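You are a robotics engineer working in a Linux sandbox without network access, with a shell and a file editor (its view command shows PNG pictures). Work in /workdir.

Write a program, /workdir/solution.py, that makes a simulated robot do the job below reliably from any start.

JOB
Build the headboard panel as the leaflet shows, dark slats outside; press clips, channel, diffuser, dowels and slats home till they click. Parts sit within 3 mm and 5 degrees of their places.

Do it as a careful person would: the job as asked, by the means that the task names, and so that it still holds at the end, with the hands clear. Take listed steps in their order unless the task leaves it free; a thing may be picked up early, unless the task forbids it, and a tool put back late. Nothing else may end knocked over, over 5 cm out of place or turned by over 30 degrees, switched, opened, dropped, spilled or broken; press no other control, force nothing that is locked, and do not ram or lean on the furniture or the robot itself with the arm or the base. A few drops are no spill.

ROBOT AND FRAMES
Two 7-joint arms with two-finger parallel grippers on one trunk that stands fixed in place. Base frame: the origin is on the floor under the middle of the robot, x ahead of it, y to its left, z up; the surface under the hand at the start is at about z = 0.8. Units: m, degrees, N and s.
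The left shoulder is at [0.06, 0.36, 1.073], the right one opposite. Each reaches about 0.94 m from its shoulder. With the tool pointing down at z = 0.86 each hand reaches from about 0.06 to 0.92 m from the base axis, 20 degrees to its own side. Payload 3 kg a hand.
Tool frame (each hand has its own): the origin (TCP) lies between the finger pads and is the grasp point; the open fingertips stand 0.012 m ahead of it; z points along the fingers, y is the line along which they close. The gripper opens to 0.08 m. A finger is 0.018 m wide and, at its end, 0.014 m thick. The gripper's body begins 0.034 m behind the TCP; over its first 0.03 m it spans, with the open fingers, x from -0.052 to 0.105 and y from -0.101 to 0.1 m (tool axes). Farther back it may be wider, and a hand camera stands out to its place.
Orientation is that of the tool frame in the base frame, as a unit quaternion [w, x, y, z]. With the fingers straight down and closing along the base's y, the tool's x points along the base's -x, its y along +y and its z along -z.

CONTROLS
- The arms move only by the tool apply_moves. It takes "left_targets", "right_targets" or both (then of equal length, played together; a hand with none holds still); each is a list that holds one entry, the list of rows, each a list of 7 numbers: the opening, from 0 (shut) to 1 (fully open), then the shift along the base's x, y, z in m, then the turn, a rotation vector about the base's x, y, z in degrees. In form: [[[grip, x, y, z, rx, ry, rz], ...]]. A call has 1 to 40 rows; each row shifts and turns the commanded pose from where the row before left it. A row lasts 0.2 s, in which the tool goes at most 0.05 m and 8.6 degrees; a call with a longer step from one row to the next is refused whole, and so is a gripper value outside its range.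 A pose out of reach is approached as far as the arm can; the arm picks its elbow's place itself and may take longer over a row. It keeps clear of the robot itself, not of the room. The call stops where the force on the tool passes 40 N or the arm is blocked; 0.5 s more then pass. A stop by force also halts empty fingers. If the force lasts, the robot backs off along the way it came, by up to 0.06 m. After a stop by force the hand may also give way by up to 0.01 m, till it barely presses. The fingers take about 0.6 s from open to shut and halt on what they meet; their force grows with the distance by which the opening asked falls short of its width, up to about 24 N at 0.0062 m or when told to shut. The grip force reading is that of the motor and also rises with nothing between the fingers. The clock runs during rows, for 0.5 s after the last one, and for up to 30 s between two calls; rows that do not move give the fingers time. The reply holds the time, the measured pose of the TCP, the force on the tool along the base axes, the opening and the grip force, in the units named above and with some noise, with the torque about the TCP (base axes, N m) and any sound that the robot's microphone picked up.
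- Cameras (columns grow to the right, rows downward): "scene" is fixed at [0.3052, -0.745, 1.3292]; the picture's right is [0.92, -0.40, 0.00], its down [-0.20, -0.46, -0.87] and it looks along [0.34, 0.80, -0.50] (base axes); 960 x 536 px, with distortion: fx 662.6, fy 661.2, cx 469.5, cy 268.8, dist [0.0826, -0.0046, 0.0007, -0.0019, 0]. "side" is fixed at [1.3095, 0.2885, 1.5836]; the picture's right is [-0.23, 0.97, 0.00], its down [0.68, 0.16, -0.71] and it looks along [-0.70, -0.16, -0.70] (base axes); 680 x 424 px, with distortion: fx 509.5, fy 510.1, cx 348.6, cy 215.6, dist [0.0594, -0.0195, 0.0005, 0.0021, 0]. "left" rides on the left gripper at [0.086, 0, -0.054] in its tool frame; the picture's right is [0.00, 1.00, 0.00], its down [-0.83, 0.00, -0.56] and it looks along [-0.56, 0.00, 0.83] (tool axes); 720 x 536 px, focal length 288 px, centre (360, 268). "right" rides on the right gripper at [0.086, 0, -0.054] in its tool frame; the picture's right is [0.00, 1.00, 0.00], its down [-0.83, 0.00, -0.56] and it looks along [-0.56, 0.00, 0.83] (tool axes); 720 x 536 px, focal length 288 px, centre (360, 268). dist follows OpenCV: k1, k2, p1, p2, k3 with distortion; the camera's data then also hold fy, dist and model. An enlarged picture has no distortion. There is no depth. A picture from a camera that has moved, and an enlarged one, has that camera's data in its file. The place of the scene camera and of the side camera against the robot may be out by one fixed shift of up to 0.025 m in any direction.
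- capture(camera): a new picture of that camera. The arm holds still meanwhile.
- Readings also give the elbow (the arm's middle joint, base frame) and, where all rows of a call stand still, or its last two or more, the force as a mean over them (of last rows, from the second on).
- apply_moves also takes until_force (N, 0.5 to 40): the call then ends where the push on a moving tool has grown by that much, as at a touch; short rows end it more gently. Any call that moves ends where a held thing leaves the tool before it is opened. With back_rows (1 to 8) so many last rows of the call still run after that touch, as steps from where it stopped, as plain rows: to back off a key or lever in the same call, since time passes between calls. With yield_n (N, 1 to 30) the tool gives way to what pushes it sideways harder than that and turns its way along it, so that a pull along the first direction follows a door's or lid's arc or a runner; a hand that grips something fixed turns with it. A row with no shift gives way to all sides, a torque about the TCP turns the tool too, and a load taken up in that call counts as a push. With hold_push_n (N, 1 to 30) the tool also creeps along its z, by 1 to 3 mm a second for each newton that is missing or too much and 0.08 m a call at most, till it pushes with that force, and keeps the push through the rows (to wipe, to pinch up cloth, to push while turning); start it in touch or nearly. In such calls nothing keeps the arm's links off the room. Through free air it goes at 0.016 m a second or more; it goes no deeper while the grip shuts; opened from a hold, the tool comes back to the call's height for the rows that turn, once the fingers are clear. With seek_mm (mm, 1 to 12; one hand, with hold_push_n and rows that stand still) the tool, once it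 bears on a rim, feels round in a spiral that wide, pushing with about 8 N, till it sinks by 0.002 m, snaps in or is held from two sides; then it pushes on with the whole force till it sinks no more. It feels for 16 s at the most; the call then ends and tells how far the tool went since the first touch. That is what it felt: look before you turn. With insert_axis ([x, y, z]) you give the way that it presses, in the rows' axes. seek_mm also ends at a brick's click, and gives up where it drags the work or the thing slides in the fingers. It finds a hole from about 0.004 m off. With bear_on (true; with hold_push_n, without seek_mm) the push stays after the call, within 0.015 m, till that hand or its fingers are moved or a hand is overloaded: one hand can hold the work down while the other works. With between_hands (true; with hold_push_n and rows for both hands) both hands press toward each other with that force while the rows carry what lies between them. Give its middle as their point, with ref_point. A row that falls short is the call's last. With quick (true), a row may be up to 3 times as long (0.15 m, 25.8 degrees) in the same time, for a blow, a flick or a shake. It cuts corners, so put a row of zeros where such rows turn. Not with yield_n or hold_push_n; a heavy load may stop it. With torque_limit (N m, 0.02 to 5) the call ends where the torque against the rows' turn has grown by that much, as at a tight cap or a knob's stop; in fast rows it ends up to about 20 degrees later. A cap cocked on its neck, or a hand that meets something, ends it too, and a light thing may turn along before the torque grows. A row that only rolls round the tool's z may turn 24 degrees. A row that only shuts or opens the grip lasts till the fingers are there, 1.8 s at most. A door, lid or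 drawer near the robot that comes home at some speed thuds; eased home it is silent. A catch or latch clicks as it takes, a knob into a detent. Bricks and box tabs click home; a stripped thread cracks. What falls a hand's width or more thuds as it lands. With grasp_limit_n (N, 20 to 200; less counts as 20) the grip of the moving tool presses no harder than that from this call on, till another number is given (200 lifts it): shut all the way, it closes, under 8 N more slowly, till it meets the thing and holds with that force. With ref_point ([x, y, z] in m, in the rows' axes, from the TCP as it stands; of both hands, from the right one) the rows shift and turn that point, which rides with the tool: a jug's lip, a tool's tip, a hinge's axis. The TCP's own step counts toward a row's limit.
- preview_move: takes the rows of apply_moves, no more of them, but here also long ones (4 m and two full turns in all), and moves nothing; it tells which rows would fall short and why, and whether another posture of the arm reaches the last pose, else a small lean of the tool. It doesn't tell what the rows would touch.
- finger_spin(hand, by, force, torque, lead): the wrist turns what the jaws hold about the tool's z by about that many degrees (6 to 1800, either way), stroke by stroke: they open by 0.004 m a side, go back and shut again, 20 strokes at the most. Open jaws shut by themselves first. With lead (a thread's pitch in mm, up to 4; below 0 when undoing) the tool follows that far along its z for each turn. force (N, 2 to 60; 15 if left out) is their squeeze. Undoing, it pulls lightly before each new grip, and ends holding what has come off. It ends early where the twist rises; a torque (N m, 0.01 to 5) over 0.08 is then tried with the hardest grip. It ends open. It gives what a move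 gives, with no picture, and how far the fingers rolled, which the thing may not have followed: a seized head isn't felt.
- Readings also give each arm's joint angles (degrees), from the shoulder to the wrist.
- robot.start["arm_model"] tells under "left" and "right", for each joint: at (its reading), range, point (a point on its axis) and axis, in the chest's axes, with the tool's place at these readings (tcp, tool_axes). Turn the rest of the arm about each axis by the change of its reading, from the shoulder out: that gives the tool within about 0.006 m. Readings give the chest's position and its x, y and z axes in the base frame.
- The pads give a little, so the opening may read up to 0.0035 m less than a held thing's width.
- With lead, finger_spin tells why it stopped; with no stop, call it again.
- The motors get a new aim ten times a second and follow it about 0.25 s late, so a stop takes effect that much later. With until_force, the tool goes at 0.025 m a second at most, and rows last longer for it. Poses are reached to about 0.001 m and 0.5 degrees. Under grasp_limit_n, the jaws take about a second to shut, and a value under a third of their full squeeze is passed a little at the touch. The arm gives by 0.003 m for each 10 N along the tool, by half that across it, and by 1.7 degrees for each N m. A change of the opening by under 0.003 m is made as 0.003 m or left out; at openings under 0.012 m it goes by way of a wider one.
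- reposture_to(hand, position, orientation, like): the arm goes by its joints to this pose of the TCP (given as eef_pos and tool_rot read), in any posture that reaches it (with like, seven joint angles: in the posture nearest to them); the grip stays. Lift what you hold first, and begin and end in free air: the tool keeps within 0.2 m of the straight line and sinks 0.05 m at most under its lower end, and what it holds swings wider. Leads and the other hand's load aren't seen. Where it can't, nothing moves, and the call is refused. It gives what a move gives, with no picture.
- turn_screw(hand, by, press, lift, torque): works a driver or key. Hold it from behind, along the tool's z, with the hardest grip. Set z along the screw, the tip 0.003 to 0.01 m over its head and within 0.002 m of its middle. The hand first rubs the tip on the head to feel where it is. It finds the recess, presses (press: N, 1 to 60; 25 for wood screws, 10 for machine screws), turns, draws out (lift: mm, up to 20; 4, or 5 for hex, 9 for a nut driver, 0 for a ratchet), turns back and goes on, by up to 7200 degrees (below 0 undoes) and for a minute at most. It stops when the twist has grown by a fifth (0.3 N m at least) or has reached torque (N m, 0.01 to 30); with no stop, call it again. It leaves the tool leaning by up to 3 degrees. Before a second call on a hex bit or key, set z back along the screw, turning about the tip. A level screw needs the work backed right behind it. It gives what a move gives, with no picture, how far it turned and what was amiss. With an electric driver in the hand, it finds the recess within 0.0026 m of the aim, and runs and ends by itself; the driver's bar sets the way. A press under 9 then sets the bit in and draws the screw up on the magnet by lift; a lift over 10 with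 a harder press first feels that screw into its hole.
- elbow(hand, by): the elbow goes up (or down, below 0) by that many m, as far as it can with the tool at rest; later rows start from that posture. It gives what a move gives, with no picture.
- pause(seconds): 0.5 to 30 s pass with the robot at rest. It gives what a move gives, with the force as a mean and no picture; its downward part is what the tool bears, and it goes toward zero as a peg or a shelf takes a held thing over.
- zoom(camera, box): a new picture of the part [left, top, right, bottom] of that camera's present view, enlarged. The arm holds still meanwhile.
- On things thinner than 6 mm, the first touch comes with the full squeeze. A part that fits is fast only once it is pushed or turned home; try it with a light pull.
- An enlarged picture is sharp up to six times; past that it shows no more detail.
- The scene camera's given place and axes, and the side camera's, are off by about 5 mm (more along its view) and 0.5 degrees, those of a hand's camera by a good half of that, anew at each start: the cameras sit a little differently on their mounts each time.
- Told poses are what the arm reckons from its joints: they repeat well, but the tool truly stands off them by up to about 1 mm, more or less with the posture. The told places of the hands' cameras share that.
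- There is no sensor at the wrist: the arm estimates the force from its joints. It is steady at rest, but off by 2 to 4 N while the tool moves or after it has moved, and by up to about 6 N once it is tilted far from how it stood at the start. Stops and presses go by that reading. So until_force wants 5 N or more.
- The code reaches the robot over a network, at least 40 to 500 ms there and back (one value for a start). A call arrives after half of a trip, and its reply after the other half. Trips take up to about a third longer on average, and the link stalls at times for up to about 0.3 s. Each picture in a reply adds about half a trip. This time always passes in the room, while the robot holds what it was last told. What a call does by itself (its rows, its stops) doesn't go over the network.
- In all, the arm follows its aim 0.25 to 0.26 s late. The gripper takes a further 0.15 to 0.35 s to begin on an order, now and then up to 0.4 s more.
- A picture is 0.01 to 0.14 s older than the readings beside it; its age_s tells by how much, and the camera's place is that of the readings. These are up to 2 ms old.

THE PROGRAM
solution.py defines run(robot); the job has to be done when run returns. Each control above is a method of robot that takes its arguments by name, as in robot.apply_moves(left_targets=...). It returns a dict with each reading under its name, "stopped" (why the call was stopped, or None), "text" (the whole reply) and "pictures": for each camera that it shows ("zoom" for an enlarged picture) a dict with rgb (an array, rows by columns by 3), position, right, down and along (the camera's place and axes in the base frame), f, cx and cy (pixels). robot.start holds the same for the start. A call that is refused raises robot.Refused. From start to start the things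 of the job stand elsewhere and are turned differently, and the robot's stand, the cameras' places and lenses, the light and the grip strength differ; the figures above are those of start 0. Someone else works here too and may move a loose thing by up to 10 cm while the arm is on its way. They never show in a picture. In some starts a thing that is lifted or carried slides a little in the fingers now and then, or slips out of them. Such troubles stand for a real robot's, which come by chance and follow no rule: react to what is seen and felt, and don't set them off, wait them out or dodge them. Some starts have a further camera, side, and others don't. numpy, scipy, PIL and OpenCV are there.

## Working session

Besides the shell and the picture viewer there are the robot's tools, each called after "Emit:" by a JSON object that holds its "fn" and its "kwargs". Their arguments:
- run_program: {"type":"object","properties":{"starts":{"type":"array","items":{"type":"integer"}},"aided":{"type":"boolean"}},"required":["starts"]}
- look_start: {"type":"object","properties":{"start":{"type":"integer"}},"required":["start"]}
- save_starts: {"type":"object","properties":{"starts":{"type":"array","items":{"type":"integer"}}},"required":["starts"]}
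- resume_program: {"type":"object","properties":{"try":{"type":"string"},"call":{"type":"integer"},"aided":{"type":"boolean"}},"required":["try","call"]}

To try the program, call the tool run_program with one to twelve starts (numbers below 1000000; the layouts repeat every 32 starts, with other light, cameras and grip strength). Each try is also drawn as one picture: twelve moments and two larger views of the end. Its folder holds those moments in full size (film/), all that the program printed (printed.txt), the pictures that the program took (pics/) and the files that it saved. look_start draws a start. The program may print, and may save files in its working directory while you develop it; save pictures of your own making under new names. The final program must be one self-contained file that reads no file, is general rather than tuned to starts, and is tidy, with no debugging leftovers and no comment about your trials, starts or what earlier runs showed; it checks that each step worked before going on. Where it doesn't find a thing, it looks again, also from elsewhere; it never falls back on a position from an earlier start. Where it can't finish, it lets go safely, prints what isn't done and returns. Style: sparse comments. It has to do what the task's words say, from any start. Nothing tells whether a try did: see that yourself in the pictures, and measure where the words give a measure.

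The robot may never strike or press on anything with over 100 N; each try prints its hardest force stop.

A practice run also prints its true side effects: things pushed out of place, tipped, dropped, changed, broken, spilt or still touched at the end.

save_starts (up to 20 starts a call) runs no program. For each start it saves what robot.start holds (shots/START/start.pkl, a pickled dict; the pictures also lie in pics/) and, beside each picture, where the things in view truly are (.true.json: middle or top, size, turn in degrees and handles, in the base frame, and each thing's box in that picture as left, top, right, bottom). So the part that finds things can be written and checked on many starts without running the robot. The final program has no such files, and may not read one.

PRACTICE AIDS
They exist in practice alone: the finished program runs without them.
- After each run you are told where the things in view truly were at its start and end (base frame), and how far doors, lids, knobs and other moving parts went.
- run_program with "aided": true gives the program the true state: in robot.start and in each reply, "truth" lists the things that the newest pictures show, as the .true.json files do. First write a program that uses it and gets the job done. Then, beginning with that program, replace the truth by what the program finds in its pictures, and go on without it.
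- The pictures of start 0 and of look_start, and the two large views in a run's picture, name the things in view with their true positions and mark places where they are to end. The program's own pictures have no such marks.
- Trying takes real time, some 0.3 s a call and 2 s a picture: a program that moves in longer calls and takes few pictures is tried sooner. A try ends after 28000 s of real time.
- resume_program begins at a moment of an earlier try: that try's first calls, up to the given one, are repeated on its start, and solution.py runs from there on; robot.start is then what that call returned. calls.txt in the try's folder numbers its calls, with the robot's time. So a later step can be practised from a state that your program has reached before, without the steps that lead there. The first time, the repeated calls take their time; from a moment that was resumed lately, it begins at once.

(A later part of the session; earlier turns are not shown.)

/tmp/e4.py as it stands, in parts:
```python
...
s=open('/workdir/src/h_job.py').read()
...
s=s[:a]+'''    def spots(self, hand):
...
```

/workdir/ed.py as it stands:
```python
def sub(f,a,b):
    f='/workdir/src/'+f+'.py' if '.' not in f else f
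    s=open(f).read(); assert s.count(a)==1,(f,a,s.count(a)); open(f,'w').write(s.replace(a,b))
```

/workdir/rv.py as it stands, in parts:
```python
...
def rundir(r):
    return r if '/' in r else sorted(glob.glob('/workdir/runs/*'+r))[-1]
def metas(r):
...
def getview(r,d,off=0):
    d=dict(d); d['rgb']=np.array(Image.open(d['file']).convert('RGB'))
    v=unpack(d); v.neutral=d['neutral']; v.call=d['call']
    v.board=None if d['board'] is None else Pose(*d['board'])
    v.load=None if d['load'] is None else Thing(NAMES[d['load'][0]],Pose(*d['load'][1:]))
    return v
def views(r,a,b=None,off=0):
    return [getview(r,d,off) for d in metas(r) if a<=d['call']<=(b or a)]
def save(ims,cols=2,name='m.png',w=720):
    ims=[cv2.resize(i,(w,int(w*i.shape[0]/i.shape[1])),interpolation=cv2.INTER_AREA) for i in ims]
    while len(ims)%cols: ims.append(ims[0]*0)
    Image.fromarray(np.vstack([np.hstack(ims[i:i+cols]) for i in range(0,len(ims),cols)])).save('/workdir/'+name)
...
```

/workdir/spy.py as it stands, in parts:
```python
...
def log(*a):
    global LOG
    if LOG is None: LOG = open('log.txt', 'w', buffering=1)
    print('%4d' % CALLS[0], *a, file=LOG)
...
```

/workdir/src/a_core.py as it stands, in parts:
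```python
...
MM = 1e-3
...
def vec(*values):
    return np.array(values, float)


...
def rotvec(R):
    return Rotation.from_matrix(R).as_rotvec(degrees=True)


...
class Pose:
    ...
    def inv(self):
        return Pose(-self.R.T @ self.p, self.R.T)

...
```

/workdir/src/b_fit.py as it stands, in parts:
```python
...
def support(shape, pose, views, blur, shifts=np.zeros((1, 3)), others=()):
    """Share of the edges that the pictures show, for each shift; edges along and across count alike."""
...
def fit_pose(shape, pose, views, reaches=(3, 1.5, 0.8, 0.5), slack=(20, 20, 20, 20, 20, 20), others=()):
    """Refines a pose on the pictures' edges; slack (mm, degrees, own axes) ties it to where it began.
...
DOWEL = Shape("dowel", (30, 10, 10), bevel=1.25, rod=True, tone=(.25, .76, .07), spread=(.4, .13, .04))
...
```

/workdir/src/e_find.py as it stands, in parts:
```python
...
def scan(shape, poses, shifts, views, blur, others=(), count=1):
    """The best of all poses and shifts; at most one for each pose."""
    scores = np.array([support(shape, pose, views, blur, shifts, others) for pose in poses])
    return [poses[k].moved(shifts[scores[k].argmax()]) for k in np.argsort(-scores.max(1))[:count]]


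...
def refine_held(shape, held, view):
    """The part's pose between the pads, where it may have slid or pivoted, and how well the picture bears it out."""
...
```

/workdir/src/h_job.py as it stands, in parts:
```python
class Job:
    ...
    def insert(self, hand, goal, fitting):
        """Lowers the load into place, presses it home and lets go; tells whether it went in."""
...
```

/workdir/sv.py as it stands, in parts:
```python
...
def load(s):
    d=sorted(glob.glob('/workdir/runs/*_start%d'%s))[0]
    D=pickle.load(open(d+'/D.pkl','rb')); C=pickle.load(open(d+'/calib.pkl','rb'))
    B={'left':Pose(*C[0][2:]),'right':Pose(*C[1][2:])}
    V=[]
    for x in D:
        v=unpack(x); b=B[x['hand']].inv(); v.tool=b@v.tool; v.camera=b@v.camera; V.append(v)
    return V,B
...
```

View /workdir/m.png

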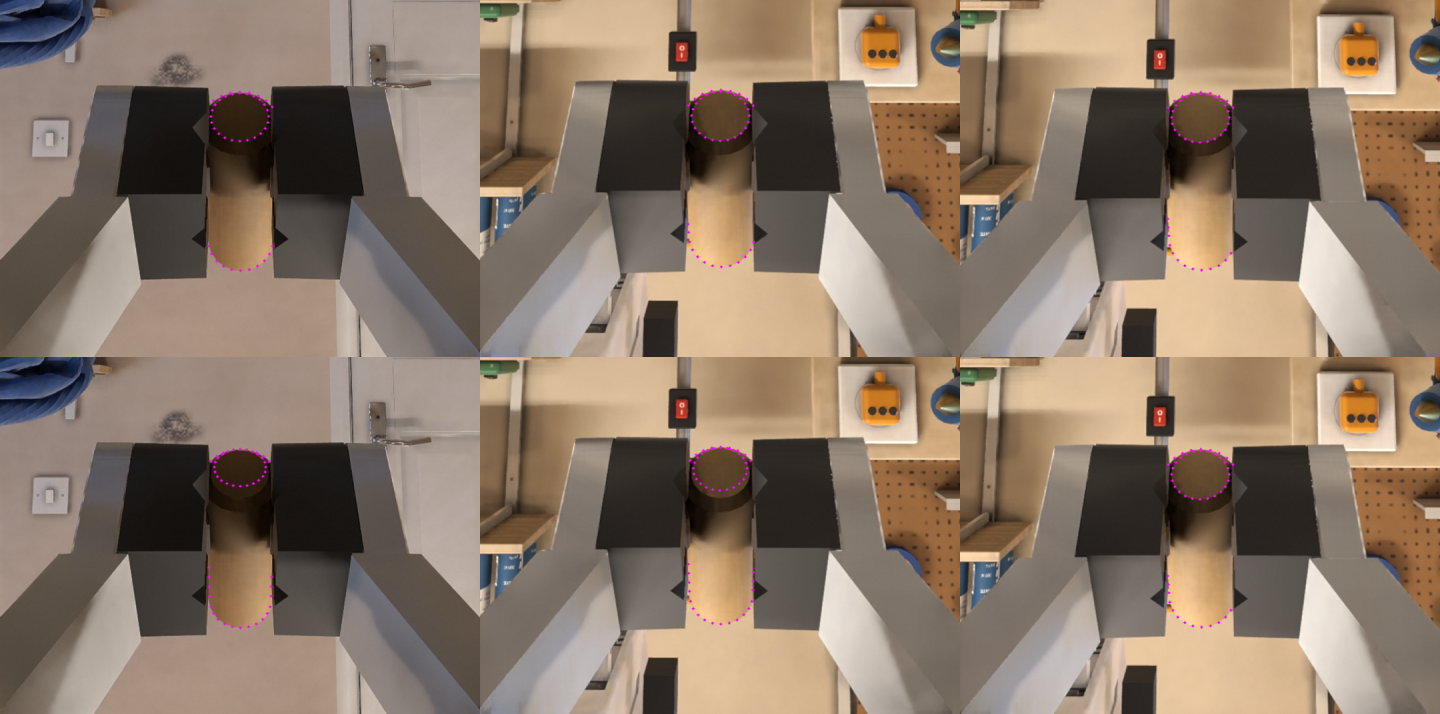

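```bash
cd /workdir && g(){ awk -v a=$2 -v b=$3 '$1>=a && $1<=b' runs/020_start$1/log.txt | grep -v survey | cut -c1-170; echo; };  f(){ awk -v a=$2 -v b=$3 '$1>=a && $1<=b' runs/020_start$1/trace.txt | sed -E 's/cpu[0-9]+ //; s/\[[-0-9., ]{25,}\]//; s/the commanded pose is now the measured one//' | cut -c1-200; echo; }; g 74 625 800; f 74 634 640; f 74 676 692; g 64 825 843; g 66 1008 1018; g 66 1238 1249; g 64 168 213
```

```text
 629 inspect right dowel [-162.4 -149.5  -18.6] yaw 38.2 rv [  0.2 -16.6] moved 2.0 worth 0.90 last 0.87
 629 plan right dowel direct score 7.7 margin 2.2 opening 15.7 [-174.1 -158.   -12. ] yaw 38.2 rv [ -0.  -16.6]
 638 TROUBLE something is in the way of the fingers at the dowel
 671 --- advance dowel 2 cpu 131
 675 inspect left dowel [-162.8 -149.2  -18.4] yaw 38.4 rv [  0.4 -16.8] moved 0.7 worth 0.90 last 0.88
 675 plan left dowel move score 5.6 margin 3.5 opening 18.5 [-174.3 -157.3  -13.5] yaw 38.4 rv [0. 0.]
 679 picked left dowel width 8.6 of 10.0 off [-0.1  0.  -0.3]
 681 TROUBLE there is no room to put the dowel down
 684 recover: there is no room to put the dowel down
 685 recover: there is no room to put the dowel down
 686 recover: there is no room to put the dowel down
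 715 --- advance dowel 2 cpu 156
 719 inspect left dowel [ 57.2 479.6 -21.9] yaw -0.1 rv [ 0. -0.] moved 0.3 worth 0.89 last 0.87
 719 plan left dowel direct score 12.0 margin 4.0 opening 20.0 [ 45.2 479.6 -13. ] yaw -0.1 rv [ 0. -0.]
 723 picked left dowel width 8.5 of 10.0 off [-0.4 -0.4 -0.3]
 729 held left dowel [-12.4   0.    8.5] -> [-18.7  -0.1  13.1] turn [ 0.  -5.7 -0.1] worth 0.77
 730 set down left dowel [  0.5 -59.9   5.1] yaw -179.7 rv [-180.   -0.] tilt 6
 735 --- advance dowel 2 cpu 166
 741 inspect right dowel [ -5.6 -60.2   4.8] yaw -179.9 rv [-0. -0.] moved 6.1 worth 0.90 last 0.87
 741 plan right dowel direct score 17.0 margin 4.0 opening 20.0 [-17.6 -60.2  13.7] yaw 0.1 rv [0. 0.]
 745 picked right dowel width 8.5 of 10.0 off [-0.1 -0.1 -0.2]
 751 held right dowel [-12.1   0.    8.7] -> [-11.5   0.    8.5] turn [-0.   0.6 -0. ] worth 0.78
 755 offer [ 0.7  0.4 -0.8] q 0.93
 769 held left dowel [-0.3  0.  15.5] -> [ 0.7 -0.1 14.8] turn [0.3 2.  0. ] worth 0.86
 769 board left [ 0.  -0.  -0.1] yaw 0.22 q 0.63
 777    hover [-0.6  0.1 14.9] F [ 2.1  1.4 -0.9] w 8.8 snaps 10 
 778    touch [-0.3 -0.1  8.2] F [ 1.3  1.7 -1.1] w 8.8 snaps 10 stopped in row 6 (left hand): the force on the tool changed 
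 779    push 14 [1.4 0.  4.7] F [-0.3  3.  12.8] w 8.8 snaps 10 
 780    push 20 [ 1.7 -0.1  3.6] F [-0.3  4.1 19.3] w 8.8 snaps 10 
 781    push 26 [ 1.5  0.  -5.2] F [-0.3  3.4 21.1] w 9.4 snaps 11 
 786 board left [ 0.2  0.  -0. ] yaw 0.11 q 0.63
 786 placed dowel gaps [ 0.6 -0.2  1.8 -0.2 -0.   1.8] worth 0.73 felt True
 786 --- advance dowel 1 cpu 170
 791 inspect left dowel [-140.   232.2  -13. ] yaw 51.4 rv [-0. -0.] moved 0.4 worth 0.90 last 0.88
 791 plan left dowel move score 2.9 margin 4.0 opening 31.9 [-150.6  218.9   -4.1] yaw 21.4 rv [ 0. -0.]
 794 picked left dowel width 0.0 of 10.0 off [-0.  -0.1 -0.5]
 795 TROUBLE the grip on the dowel is not right

634 t1429 advance/pick/settle/play r [362.6 -61.  828.7] F [ 0.6  0.7 -0.1] w15.7  {'until_force': 9} 
635 t1430 advance/pick/settle/play r [362.2 -60.4 828.6] F [ 0.7  0.5 -1.3] w15.7  {'until_force': 9} 
636 t1431 advance/pick/settle/play r [363.  -59.8 828.6] F [-0.2  1.  -0.3] w15.7  {'until_force': 9} 
637 t1432 advance/pick/settle/play r [362.9 -59.7 828.7] F [-0.2  0.9 -0.3] w15.7  {'until_force': 9} 
638 t1434 advance/pick/feel/play r [367.  -58.5 818.3] F [-0.5  1.6  0.9] w15.7  {'until_force': 7} ["stopped in row 5 (right hand): the force on the tool changed by as much as was asked; the commande
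639 t1436 run/complete/recover/wait r [367.1 -58.5 818.3] F [-0.3  1.7  0.8] w15.7   
640 t1439 complete/recover/go/play r [351.3 -71.3 885.3] F [-2.1 -0.9  0.3] w15.7   

676 t1514 advance/pick/go/play l [366.  -58.  885.4] F [ 1.9  2.8 -0.2] w18.7   
677 t1519 advance/pick/feel/play l [366.1 -58.1 813.3] F [ 1.8  1.7 -0.3] w18.7  {'until_force': 7} 
678 t1520 advance/pick/settle/play l [365.5 -56.9 813.2] F [ 0.6  1.7 -1. ] w18.7  {'until_force': 9} 
679 t1522 advance/pick/set_opening/play l [365.5 -57.  813.3] F [ 0.6  1.7 -1. ] w8.6   
680 t1524 advance/pick/feel/play l [365.3 -57.2 829.9] F [ 0.3  2.  -0.8] w8.6  {'until_force': 12} 
681 t1526 pick/carry/go/play l [365.4 -57.  884.9] F [ 1.4  1.6 -0.7] w8.6   
682 t1532 run/complete/recover/wait r [ 449.7 -379.9 1059.8] F [ 0.3 -0.9 -0.1] w80.0   
683 t1534 complete/recover/go/play r [ 449.7 -379.9 1059.8] F [ 0.4 -0.9 -0.1] w80.0   
684 t1535 run/complete/recover/wait r [ 449.7 -379.9 1059.8] F [ 0.3 -0.9  0. ] w80.0   
685 t1541 run/complete/recover/wait r [ 449.7 -379.9 1059.8] F [ 0.3 -0.9  0. ] w80.0   
686 t1546 run/complete/recover/wait r [ 449.7 -379.9 1059.8] F [ 0.4 -1.   0. ] w80.0   
687 t1555 survey/park/go/play l [ 449.   580.3 1060.8] F [ 1.3  1.1 -1.8] w8.6   
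688 t1557 complete/survey/set_opening/play r [ 449.8 -379.9 1059.8] F [-1.6  0.6  0.1] w80.0   
689 t1560 complete/survey/go/play r [ 456.3   80.  1026.8] F [-0.9 -1.2 -0.7] w80.0   
691 t1564 complete/survey/go/play r [ 601.4   80.1 1027.3] F [-0.9 -0.5 -1.8] w80.0   

 827 --- advance dowel 8 cpu 258
 832 inspect right dowel [ 21.1 -70.2   5.6] yaw -179.5 rv [-0.  0.] moved 7.1 worth 0.47 last 0.59
 832 plan right dowel direct score 17.0 margin 4.0 opening 20.0 [  9.1 -70.3  14.5] yaw 0.5 rv [-0. -0.]
 836 picked right dowel width 9.7 of 10.0 off [-0.1  0.2 -0. ]
 842 held right dowel [-12.1  -0.    8.9] -> [-4.1 -0.1  0.8] turn [ -0.  -13.6   0.2] worth 0.70
 843 TROUBLE there is no room to put the dowel down

1011 --- advance dowel 3 cpu 298
1018 inspect right dowel [ 24.5 -47.7  11.2] yaw 91.3 rv [78.  56.9] moved 7.8 worth 0.23 last 0.17
1018 TROUBLE the dowel is not where it was

1239 board right [-0.   0.2  0.3] yaw -0.09 q 0.60
1239 placed dowel gaps [ 0.6 -0.3  1.7 -0.3  0.   1.7] worth 0.74 felt True
1239 --- advance dowel 1 cpu 346
1245 inspect left dowel [-85.  164.5 -12.9] yaw 72.9 rv [-0.  0.] moved 0.4 worth 0.91 last 0.87
1245 plan left dowel move score 3.9 margin 3.6 opening 41.0 [-82.1 165.2  -4. ] yaw 12.9 rv [-0.  0.]
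1248 picked left dowel width 8.7 of 30.0 off [-0.3 -0.1 -1.2]
1249 TROUBLE the grip on the dowel is not right

 171 board right [-0.3  0.1 -0. ] yaw 0.03 q 0.58
 171 placed clip gaps [-0.3 -0.1 -0.5 -0.3  0.  -0.3] worth 0.77 felt True
 171 --- advance clip 1 cpu 33
 176 inspect right clip [-164.8 -131.5  -19.3] yaw -154.0 rv [25.5 86.9] moved 0.2 worth 0.67 last 0.48
 176 TROUBLE the clip is not where it was
 209 --- advance clip 1 cpu 46
 213 inspect left clip [-165.5 -131.6  -18.9] yaw 153.9 rv [-15.3  88.5] moved 0.7 worth 0.64 last 0.50
 213 TROUBLE the clip is not where it was
```

```bash
cd /workdir && cat > st.py <<'EOF'
import sys,re,glob
for d in sorted(glob.glob('/workdir/runs/%s*'%sys.argv[1])):
    print(d.split('/')[-1]); cur=''; 
    for l in open(d+'/log.txt'):
        m=re.match(r'\s*(\d+) held (\w+) (\w+)',l)
        if m: who=m.group(2)[0]+' '+m.group(3)[:5]
        m=re.match(r'\s*(\d+)\s+(hover|touch|dither|seek|push \d+|top) \[([^\]]*)\].*?(?:snaps (\d+)|\] (\d+))',l)
        if m:
            v=[float(x) for x in m.group(3).split()]; k=m.group(2)
            if k=='hover': cur+=' %4s %-7s'%(m.group(1),who); sn=m.group(4)
            elif k=='top': cur+=' top%.0f%s'%(v[2],'*' if m.group(5)!=sn else '')
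            else: cur+=' %s(%.1f,%.1f,%.1f)%s'%(k.replace('push ','p')[:3] if k[0]=='p' else k[0],*v,'*' if m.group(4)!=sn else '')
        m=re.match(r'\s*(\d+) placed .*gaps \[([^\]]*)\] worth (\S+)',l)
        if m:
            v=[float(x) for x in m.group(2).split()]; cur+=' => z%.1f w%s'%(max(v[2],v[5]),m.group(3))
        if ('--- advance' in l or 'TROUBLE' in l) and cur:
            if len(sys.argv)<3 or re.search(sys.argv[2],cur): print(cur)
            cur=''
    if cur and (len(sys.argv)<3 or re.search(sys.argv[2],cur)): print(cur)
EOF
python3 st.py 020
```

```text
020_start64
   94 r rail  t(-0.5,-0.3,-0.8) p8(-0.0,-0.4,-0.8) => z-0.4 w0.84
  133 l rail  t(-0.1,-0.2,0.0) p8(0.0,-0.3,0.0) => z-0.0 w0.88
  163 r clip  t(-0.2,0.3,0.9) p14(-0.1,0.3,0.7) p20(-0.8,-0.1,-0.2)* => z-0.3 w0.77
  281 l clip  t(-0.0,-0.1,1.6) p14(0.1,-0.1,1.2) p20(-0.2,-0.1,0.2)* => z-0.2 w0.79
  311 r chann t(0.2,-0.1,0.1) p14(0.5,-0.1,-0.2) p20(0.6,-0.1,-0.2) p26(0.2,-0.2,-1.0)* => z0.5 w0.83
  343 r diode t(-0.4,-0.1,-0.4) => z0.2 w0.84
  369 r diffu t(-1.0,-0.3,2.4) p14(-0.6,-0.2,0.8) p20(-1.0,-0.0,-0.3)* => z0.1 w0.88
020_start66
   93 r rail  t(0.5,-0.1,0.5) p8(0.5,0.0,0.5) => z0.1 w0.89
  120 r rail  t(-0.3,0.2,14.7) d(-0.1,-0.1,1.5) p8(0.1,-0.1,0.2) => z0.9 w0.88
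  143 r clip  t(0.4,0.2,1.6) p14(0.4,0.4,1.5) p20(0.1,-0.0,0.3)* => z0.4 w0.77
  187 r clip  t(0.5,0.1,1.2) p14(0.5,0.4,0.9) p20(-0.0,0.1,-0.0)* => z-0.2 w0.78
  215 r chann t(0.4,-0.1,1.0) p14(0.4,0.0,0.6) p20(0.1,0.1,0.1) p26(0.6,-0.2,-0.9)* => z0.5 w0.84
  244 r diode t(0.3,0.3,0.2) => z0.5 w0.83
  269 r diffu t(-0.0,-0.6,1.7) p14(0.5,-0.2,1.3) p20(0.6,-0.2,1.3) p26(0.4,-0.3,0.4)* => z0.6 w0.88
  329 r dowel t(-0.2,0.2,7.2) p14(1.0,0.2,4.6) p20(1.3,0.4,3.3) p26(0.9,0.1,-5.7)* => z1.4 w0.80
  499 r dowel t(-0.0,0.1,8.2) p14(0.3,0.2,5.2) p20(0.6,0.1,0.8) p26(-0.0,0.0,-5.7)* => z0.1 w0.83
  665 l dowel t(0.2,0.1,5.9) p14(0.3,0.2,4.6) p20(0.3,0.0,2.7) p26(-0.3,0.1,-5.8)* => z-0.0 w0.77
  718 r dowel t(-0.1,0.1,6.9) p14(0.7,0.2,4.4) p20(1.0,-0.1,2.8) p26(0.7,0.2,-5.9)* => z1.2 w0.77
  917 l dowel t(-0.0,-0.1,10.7) d(0.5,-0.2,6.0) p14(0.6,-0.3,5.1) p20(1.5,-0.1,3.4) p26(0.5,-0.1,-6.0)* => z1.8 w0.77
 1085 l dowel t(-0.2,0.3,11.2) d(-0.4,0.1,6.0) p14(0.5,0.1,4.6) p20(0.9,0.1,0.1) p26(1.1,0.0,-4.7)* => z1.9 w0.71
 1229 r dowel t(-0.3,-0.3,11.0) d(-0.4,0.1,6.7) p14(0.6,0.0,5.3) p20(1.0,0.1,-0.3) p26(0.9,0.3,-4.4)* => z1.7 w0.74
 1314 r dowel t(0.0,0.5,6.6) p14(0.4,0.3,4.2) p20(1.1,0.3,1.2) p26(0.1,0.1,-6.5)* => z1.1 w0.78
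 1341 l pale  t(-0.1,0.1,0.7) p14(0.2,-0.2,0.4) p20(-0.2,0.1,-0.7)* => z-0.3 w0.86
 1370 l pale  t(-0.1,-0.2,0.6) p14(-0.1,-0.3,0.3) p20(-0.3,0.3,-0.6)* => z-0.3 w0.88
 1398 l dark  t(0.0,-0.2,0.6) p14(-0.2,-0.4,0.4) p20(-0.1,-0.5,0.3) p26(-0.3,-0.2,-2.0)* => z-0.5 w0.87
 1423 l dark  t(-0.4,-0.4,0.7) p14(-0.2,-0.7,0.5) p20(-0.1,-0.5,-0.5)* => z-0.6 w0.86
020_start71
   93 r rail  t(0.0,0.5,0.3) p8(-0.1,0.3,0.3) => z0.6 w0.90
  153 r rail  t(-0.7,0.2,0.2) p8(-0.6,0.3,0.1) => z0.3 w0.86
  179 r clip  t(0.1,0.3,1.2) p14(0.2,-0.0,0.9) p20(-0.3,0.2,-0.0)* => z0.1 w0.76
  213 r clip  t(0.3,0.1,1.5) p14(0.2,-0.0,1.3) p20(0.5,0.2,1.2) p26(0.2,0.3,0.2)* => z-0.0 w0.76
  241 r chann t(-0.1,-0.3,0.6) p14(0.3,0.2,0.3) p20(0.4,0.3,-0.0) p26(0.3,-0.1,-0.7)* => z0.5 w0.83
  270 r diode t(-0.5,-0.5,-0.0) => z0.2 w0.83
  295 r diffu t(0.0,-0.1,1.4) p14(0.3,0.1,1.1) p20(0.2,0.1,0.9) p26(0.1,-0.1,0.2)* => z0.6 w0.89
  340 r dowel t(-0.2,0.1,11.3) d(-0.0,-0.2,7.8) p14(-0.2,0.0,5.6) p20(0.4,0.0,4.2) p26(0.3,0.1,-3.2)* => z0.8 w0.75
  388 r dowel t(-0.7,-0.1,11.1) d(-0.7,0.3,6.5) p14(-0.7,0.2,5.0) p20(-0.1,0.3,2.1) p26(-0.0,0.1,-1.1)* => z0.5 w0.79
  437 r dowel t(0.0,-0.2,11.2) d(-0.3,0.1,6.9) p14(-0.3,-0.0,5.5) p20(0.8,-0.0,3.2) p26(0.5,0.2,-1.0)* => z0.9 w0.78
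  485 r dowel t(-0.5,0.3,7.6) p14(0.5,0.4,5.6) p20(1.3,0.4,2.6) p26(1.0,0.5,-1.7)* => z1.2 w0.75
  532 l dowel t(-1.1,-0.0,8.1) p14(-0.6,-0.4,5.1) p20(0.1,-0.3,1.5) p26(0.2,-0.1,-5.4)* => z0.1 w0.76
  584 r dowel t(-0.1,-0.1,11.4) d(-0.3,0.3,7.0) p14(0.3,0.2,5.0) p20(1.1,-0.0,3.3) p26(1.7,0.2,-4.7)* => z1.2 w0.75
  637 r dowel t(-0.5,0.2,5.9) p14(-0.2,0.3,4.9) p20(0.2,0.4,0.3)* => z0.8 w0.75
  692 r dowel t(0.0,0.2,6.1) p14(0.7,0.5,4.5) p20(1.2,0.4,2.3) p26(0.9,0.3,-5.7)* => z0.2 w0.81
  716 l pale  t(0.2,-0.3,1.6) p14(0.2,-0.5,1.3) p20(-0.2,0.0,0.4)* => z-0.6 w0.90
  744 l pale  t(-0.2,-0.2,0.8) p14(-0.1,-0.4,0.5) p20(-0.2,-0.2,-0.6)* => z-0.7 w0.92
  772 l dark  t(-0.6,-0.0,0.4) p14(-0.2,0.1,-0.6)* => z-0.6 w0.88
  800 l dark  t(0.1,0.1,0.8) p14(-0.1,-0.4,-0.9)* => z-0.6 w0.84
020_start74
   94 r rail  t(-0.1,-0.4,15.0) d(0.0,0.3,-0.5) p8(0.0,0.4,-0.5) => z-0.5 w0.90
  118 r rail  t(-0.0,-0.1,-0.4) p8(-0.1,-0.1,-0.5) => z-0.2 w0.87
  146 r clip  t(-0.2,-0.1,1.2) p14(0.3,0.4,0.9) p20(0.6,0.5,0.9) p26(0.0,0.1,-0.1)* => z0.1 w0.76
  176 r clip  t(-0.0,0.3,1.2) p14(0.2,0.3,1.0) p20(0.3,0.3,1.0) p26(-0.2,-0.1,-0.1)* => z-0.6 w0.78
  202 r chann t(-0.1,0.1,0.4) p14(0.1,0.2,-0.1) p20(-0.2,-0.3,-0.7)* => z0.0 w0.81
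  230 r diode t(-0.2,0.3,-0.2) => z0.2 w0.84
  256 r diffu t(0.2,-0.2,1.2) p14(-0.3,-0.3,-0.0)* => z0.5 w0.86
  322 l dowel t(-0.1,-0.4,6.8) p14(0.5,-0.4,4.1) p20(1.1,-0.3,-0.6)* => z0.7 w0.79
  370 r dowel t(-0.2,-0.3,10.7) d(-0.2,-0.1,4.8) p14(0.2,-0.0,4.5) p20(0.3,-0.0,-0.2)* => z0.5 w0.78
  447 l dowel t(-0.3,-0.1,5.7) p14(0.5,-0.3,3.5) p20(0.4,-0.2,-0.9)* => z0.6 w0.76
  493 r dowel t(-0.6,0.4,7.6) p14(-0.2,0.6,5.6) p20(0.5,0.4,2.2) p26(-0.0,0.3,-5.7)* => z0.1 w0.78
  540 r dowel t(-0.3,-0.4,7.7) p14(0.8,-0.2,4.8) p20(1.4,-0.2,1.7) p26(1.4,-0.3,-5.0)* => z1.6 w0.80
  614 l dowel t(-0.4,-0.2,8.1) p14(1.1,-0.2,4.9) p20(1.1,-0.4,3.9) p26(1.5,0.1,-4.7)* => z1.7 w0.78
  777 l dowel t(-0.3,-0.1,8.2) p14(1.4,0.0,4.7) p20(1.7,-0.1,3.6) p26(1.5,0.0,-5.2)* => z1.8 w0.73
  902 l dowel t(-0.5,-0.5,11.3) d(0.0,0.1,4.9) p14(0.7,0.2,4.0) p20(0.7,0.1,2.5) p26(0.6,-0.1,-5.7)* => z0.9 w0.77
  928 l pale  t(-0.1,0.1,0.3) p14(0.3,-0.4,0.0) p20(-0.2,-0.3,-0.7)* => z-0.5 w0.90
  956 l pale  t(-0.3,0.0,0.7) p14(-0.3,-0.2,-0.4)* => z-0.6 w0.89
  984 l dark  t(0.2,-0.2,0.6) p14(0.3,-0.4,0.2) p20(0.1,-0.2,-0.5)* => z-0.5 w0.88
 1013 l dark  t(0.3,-0.4,0.6) p14(0.1,-0.2,-0.5)* => z-0.5 w0.88
```

```bash
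cd /workdir && g(){ awk -v a=$2 -v b=$3 '$1>=a && $1<=b' runs/020_start$1/log.txt | grep -v survey | cut -c1-170; echo; }; g 66 928 1060 | grep -vE "board|hover|touch|push|placed|offer"; g 64 785 827| grep -vE "board|hover|touch|push|placed|offer"; cat > /tmp/h.py <<'EOF'
import sys; sys.path.insert(0,'/workdir')
from rv import *
ims=[]
for r,a,b in (('020_start66',1012,1018),('020_start64',828,832)):
    ims+=[v.rgb for v in views(r,a,b)]
save(ims,4,'m.png',400)
EOF
python3 /tmp/h.py
```

```text
 932 inspect left dowel [-114.7  228.8   -3.5] yaw -33.0 rv [-100.3   42.8] moved 0.8 worth 0.82 last 0.84
 932 plan left dowel direct score 15.0 margin 5.0 opening 20.0 [-114.9  228.9   11.9] yaw -3.0 rv [-0.5 -0.9]
 935 picked left dowel width 8.9 of 10.0 off [-0.5  0.2  0.5]
 938 TROUBLE the left arm was stopped: stopped in row 11 (left hand): the held thing left the tool; the commanded pose is now the measured one
 971 --- advance dowel 3 cpu 293
 975 inspect right dowel [ 44.3 -42.    5.1] yaw 12.8 rv [0. 0.] moved 0.3 worth 0.91 last 0.87
 975 plan right dowel direct score 7.1 margin 1.3 opening 16.3 [ 31.1 -46.9  14. ] yaw 12.8 rv [0. 0.]
 981 picked right dowel width 8.5 of 10.0 off [-0.1  0.4  0.4]
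 987 held right dowel [-14.    0.    9.3] -> [-15.7   0.   10.2] turn [ 0.  -2.4 -0.1] worth 0.80
1006 held left dowel [-0.4  0.  15.6] -> [-2.7  0.2 15.2] turn [-0.2 24.2  0. ] worth 0.86
1006 set down left dowel [ 31.  -45.8  15.1] yaw 178.2 rv [132.    1.9] tilt -20
1011 --- advance dowel 3 cpu 298
1018 inspect right dowel [ 24.5 -47.7  11.2] yaw 91.3 rv [78.  56.9] moved 7.8 worth 0.23 last 0.17
1018 TROUBLE the dowel is not where it was
1051 --- advance dowel 3 cpu 308
1055 inspect right dowel [ 13.  -46.7   5.1] yaw 3.3 rv [ 0. -0.] moved 0.3 worth 0.91 last 0.87
1055 plan right dowel direct score 11.1 margin 3.0 opening 18.5 [  1.1 -48.1  14. ] yaw 3.3 rv [-0. -0.]
1058 picked right dowel width 8.5 of 10.0 off [-0.1  0.4  0.3]

 787 --- advance dowel 8 cpu 234
 791 inspect left dowel [-46.6 371.6 -13.4] yaw 170.4 rv [ 0. -0.] moved 0.6 worth 0.92 last 0.89
 791 plan left dowel direct score 12.0 margin 4.0 opening 20.0 [-58.4 373.6  -4.5] yaw -9.6 rv [-0.  0.]
 795 picked left dowel width 8.3 of 10.0 off [-0.3  0.2 -0.5]
 801 held left dowel [-12.4  -0.    8.4] -> [-16.5  -0.2  13. ] turn [  0.  -19.5  -0.1] worth 0.63
 802 set down left dowel [15.5 59.7  4.6] yaw -179.8 rv [180.  -0.] tilt 19
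 807 --- advance dowel 8 cpu 248
 812 inspect right dowel [11.  59.7  5.6] yaw 180.0 rv [-0.  0.] moved 4.7 worth 0.91 last 0.90
 812 plan right dowel direct score 15.8 margin 4.0 opening 20.0 [-1.  59.7 14.5] yaw -0.0 rv [ 0. -0.]
 815 picked right dowel width 8.3 of 10.0 off [-0.5  0.3 -0.5]
 821 held right dowel [-12.5  -0.    8.4] -> [-20.2  -0.   14.1] turn [-0.  -7.4  0. ] worth 0.76
 822 set down right dowel [ 15.7 -74.8   5.6] yaw -179.9 rv [-180.   -0.] tilt 7
 827 --- advance dowel 8 cpu 258
```

View /workdir/m.png

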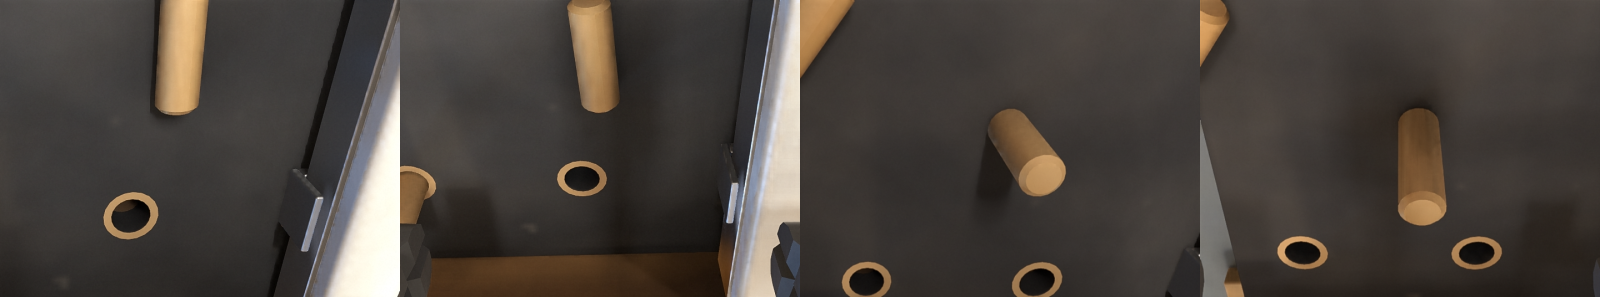

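```bash
cd /workdir && grep -n "stopped" runs/020_start74/trace.txt | grep -v "changed by as much" | sed -E 's/cpu[0-9]+ //; s/\[[-0-9., ]{25,}\]//' | cut -c1-330; g(){ awk -v a=$2 -v b=$3 '$1>=a && $1<=b' runs/020_start$1/log.txt | grep -v survey | cut -c1-170; echo; }; grep -h "offer" runs/020_start*/log.txt | awk '{$1="";print}' | tr '\n' ';' | cut -c1-900; echo; grep -h "held .* dowel" runs/020_start7[14]/log.txt | awk '$0 ~ /\[ *-?[01]\.[0-9]/' | cut -c6-120 | head -20
```

```text
404:497 t1098 install/insert/push/play r [481.  203.8 839.1] F [-1.7 -0.2  0.2] w9.0  {'hold_push_n': 26} ['heard: snap', 'stopped in row 6 (right hand): the force on the tool passed its limit at 40 N (the readings are from after the stop); the commanded pose is now the measured one']
 offer [ 0.5 0.1 -1. ] q 0.95; offer [ 0.1 1.8 -1.1] q 0.95; offer [ 0.7 0.9 -0.4] q 0.93; offer [-0.2 -0.5 -0.8] q 0.95; offer [ 0.2 -0.5 -0.5] q 0.94; offer [-0.7 -1. 0.2] q 0.93; offer [ 0.3 -0.7 -1.6] q 0.91; offer [ 0.8 -1.1 -0.4] q 0.96; offer [ 0.3 -0.1 -0.4] q 0.97; offer [-0.3 0.4 -0.7] q 0.96; offer [ 0.1 0.2 -0.7] q 0.94; offer [ 0.2 0.2 -0.8] q 0.94; offer [-0. -0.1 0.4] q 0.95; offer [ 0.7 0.3 -0.7] q 0.94; offer [ 1.3 -0.1 -0.6] q 0.95; offer [ 0.1 0.2 -0.4] q 0.95; offer [-0.1 0.1 -0.2] q 0.94; offer [ 0.8 -0. -0.7] q 0.93; offer [ 0.6 -0.1 -0.9] q 0.95; offer [ 0.5 -0.2 -1. ] q 0.93; offer [ 0.9 -0.3 -0.6] q 0.95; offer [-0.4 -0. -1.9] q 0.90; offer [ 0.9 -0.1 -1.2] q 0.93; offer [ 0.7 0.4 -0.8] q 0.93; offer [ 0.7 0.1 -0.7] q 0.92;

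held right dowel [-0.2  0.  15.4] -> [ 0.5 -0.  15.1] turn [0.1 0.2 0. ] worth 0.87
held right dowel [ 0.2  0.  16.1] -> [ 0.   0.  15.3] turn [-0.2 -1.2  0. ] worth 0.86
held right dowel [ 0.6  0.  16.2] -> [ 0.6 -0.1 15.3] turn [ 0.5 -0.5 -0. ] worth 0.87
held right dowel [ 0.2 -0.  16.2] -> [ 0.   0.  16.2] turn [-0.1 -0.1 -0. ] worth 0.88
held left dowel [-0.1  0.  15.4] -> [ 0.4  0.  15.1] turn [-0.1 -0.1 -0. ] worth 0.85
held right dowel [ 0.1 -0.  15.7] -> [ 1.2  0.  14.3] turn [-0.2  2.6  0. ] worth 0.83
held right dowel [ 0.4 -0.  15.6] -> [ 1.6 -0.1 14.3] turn [ 0.1  3.7 -0. ] worth 0.85
held right dowel [-0.2  0.  15.5] -> [ 0.1 -0.  15.5] turn [0.  0.1 0. ] worth 0.85
held left dowel [ 0.4  0.  15.5] -> [ 0.5 -0.  15.1] turn [ 0.1 -0.5 -0. ] worth 0.87
held right dowel [ 0.1  0.  15.1] -> [ 0.7 -0.  14.4] turn [ 0.2 -0.5  0. ] worth 0.87
held left dowel [-0.1  0.  15.5] -> [ 0.2 -0.  15.2] turn [ 0.2 -0.5 -0. ] worth 0.86
held right dowel [ 0.4 -0.  15.6] -> [ 0.6 -0.  15.2] turn [ 0.  -0.3  0. ] worth 0.88
held right dowel [-0.5  0.  16.4] -> [ 2.1  0.  14.5] turn [-0.   1.2  0. ] worth 0.88
held left dowel [ 0.1  0.  15.6] -> [ 1.1 -0.  14.3] turn [0.1 3.5 0. ] worth 0.86
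held left dowel [-0.3  0.  15.5] -> [ 0.7 -0.1 14.8] turn [0.3 2.  0. ] worth 0.86
held left dowel [-0.4 -0.  15.5] -> [ 0.1  0.  15.1] turn [ 0.  -0.5 -0. ] worth 0.86
```

```bash
cd /workdir && cat > /tmp/e5.py <<'EOF'
import sys; sys.path.insert(0,'/workdir')
from ed import sub
sub('e_find','''    tries = [view.tool @ held] + scan(shape, pivots, shifts, [view], 0.7 * MM, count=2)
    fits = [fit_pose(shape, p, [view], (1.5, 0.8, 0.5), slack)[0] for p in tries]
    merits = [support(shape, p, [view], 0.35 * MM)[0] for p in fits]
    best = np.argmax(merits + vec(0.03, 0, 0))
    return view.tool.inv() @ fits[best], merits[best]
''','''    tries = [view.tool @ held] + scan(shape, pivots, shifts, [view], 0.7 * MM, count=2)
    if shape.rod:
        tries += scan(shape, pivots, shifts / 3, [view], 0.7 * MM, count=2)
    fits = [fit_pose(shape, p, [view], (1.5, 0.8, 0.5), slack) for p in tries]
    merits = [quality if shape.rod else support(shape, p, [view], 0.35 * MM)[0] for p, quality in fits]
    doubts = [0.03 * (k > 0) + 12 * shape.rod * np.linalg.norm(p.p - tries[0].p) for k, (p, _) in enumerate(fits)]
    best = np.argmax(np.subtract(merits, doubts))
    return view.tool.inv() @ fits[best][0], merits[best]
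''')
EOF
python3 /tmp/e5.py; cat > /tmp/h.py <<'EOF'
import sys; sys.path.insert(0,'/workdir')
from rv import *
for r in ('020_start64','020_start66','020_start74'):
    calls={int(l.split()[0]) for l in open(rundir(r)+'/log.txt') if ' held ' in l and 'dowel' in l}
    o=''
    for d in metas(r):
        if d['call'] in calls and d['load']:
            v=getview(r,d); h=v.load.pose
            p,w=refine_held(DOWEL,h,v); dp=(p.p-h.p)*1e3
            o+=' %d%s(%.1f,%.1f,%.0f)%.2f'%(d['call'],'a' if abs(h.R[2,0])>.7 else '',dp[0],dp[2],rotvec(p.R@h.R.T)[1],w)
    print(r,o)
EOF
python3 /tmp/h.py
```

```text
020_start64  393(0.6,-1.1,0)0.89 442(0.9,-0.4,0)0.87 463(0.7,-0.6,1)0.91 530(0.7,-0.4,1)0.88 550(0.6,-0.2,0)0.90 570(0.8,-0.0,0)0.90 590(0.7,-0.3,0)0.87 610(0.6,0.1,1)0.90 630(0.5,0.1,0)0.91 650(0.6,-0.3,0)0.90 717(0.7,0.0,0)0.88 737(0.4,-0.3,0)0.87 801(2.3,-1.8,1)0.87 821(0.9,-0.1,0)0.86 842(0.8,-0.1,-2)0.62
020_start66  292(0.5,0.0,0)0.87 312(0.7,-0.2,0)0.87 327a(0.5,-0.1,-0)0.99 353(0.5,0.3,0)0.89 373(0.6,0.2,0)0.87 393(0.2,-0.2,0)0.88 413(0.5,-0.2,0)0.89 433(0.3,0.0,0)0.89 453(0.5,-0.1,0)0.90 473(0.3,-0.0,0)0.88 491a(0.3,-0.8,-1)0.98 525(-0.0,0.2,0)0.90 545(0.3,-0.2,1)0.88 565(0.5,-0.1,0)0.90 585(0.4,-0.1,1)0.89 639(-0.1,-0.9,1)0.89 657a(0.3,-0.4,-1)0.96 689(0.6,-0.1,0)0.90 710a(0.1,-0.4,-0)0.97 745(0.2,-0.8,1)0.90 797(0.5,-0.6,1)0.87 817(0.5,-0.1,1)0.89 837(0.5,0.1,0)0.89 888(0.6,-0.6,0)0.88 909a(0.3,-0.0,-0)0.93 987(0.1,-0.3,-1)0.92 1006a(-2.4,-0.5,24)0.89 1064(0.4,0.2,0)0.91 1079a(1.1,-1.1,1)0.90 1125(0.1,-0.3,1)0.89 1145(0.5,-0.1,1)0.90 1165(0.8,0.1,0)0.89 1185(0.3,0.0,0)0.89 1205(0.2,1.8,3)0.86 1226a(1.3,-1.5,4)0.92 1296(-0.1,0.7,1)0.87 1312a(0.1,-0.1,-0)0.93
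020_start74  279(0.5,0.1,0)0.89 301(0.2,-0.7,0)0.87 317a(0.2,-0.4,-0)0.98 345(0.6,-0.5,1)0.87 362a(0.6,-0.8,-0)0.95 395(0.4,-0.4,0)0.87 418(0.2,-0.3,0)0.88 439a(0.3,-0.3,-1)0.98 470(0.3,-0.2,0)0.85 485a(0.2,-0.3,-0)0.97 516(-1.2,-0.6,-1)0.85 532a(2.6,-2.0,1)0.98 567(0.3,-0.4,0)0.88 591(0.8,-0.4,0)0.88 606a(1.0,-1.3,3)0.97 729(0.6,0.1,0)0.87 751(0.6,-0.2,1)0.90 769a(1.1,-0.7,2)0.97 858(0.4,-0.3,0)0.87 879(0.7,-0.4,0)0.86 894a(0.5,-0.4,-1)0.95
```

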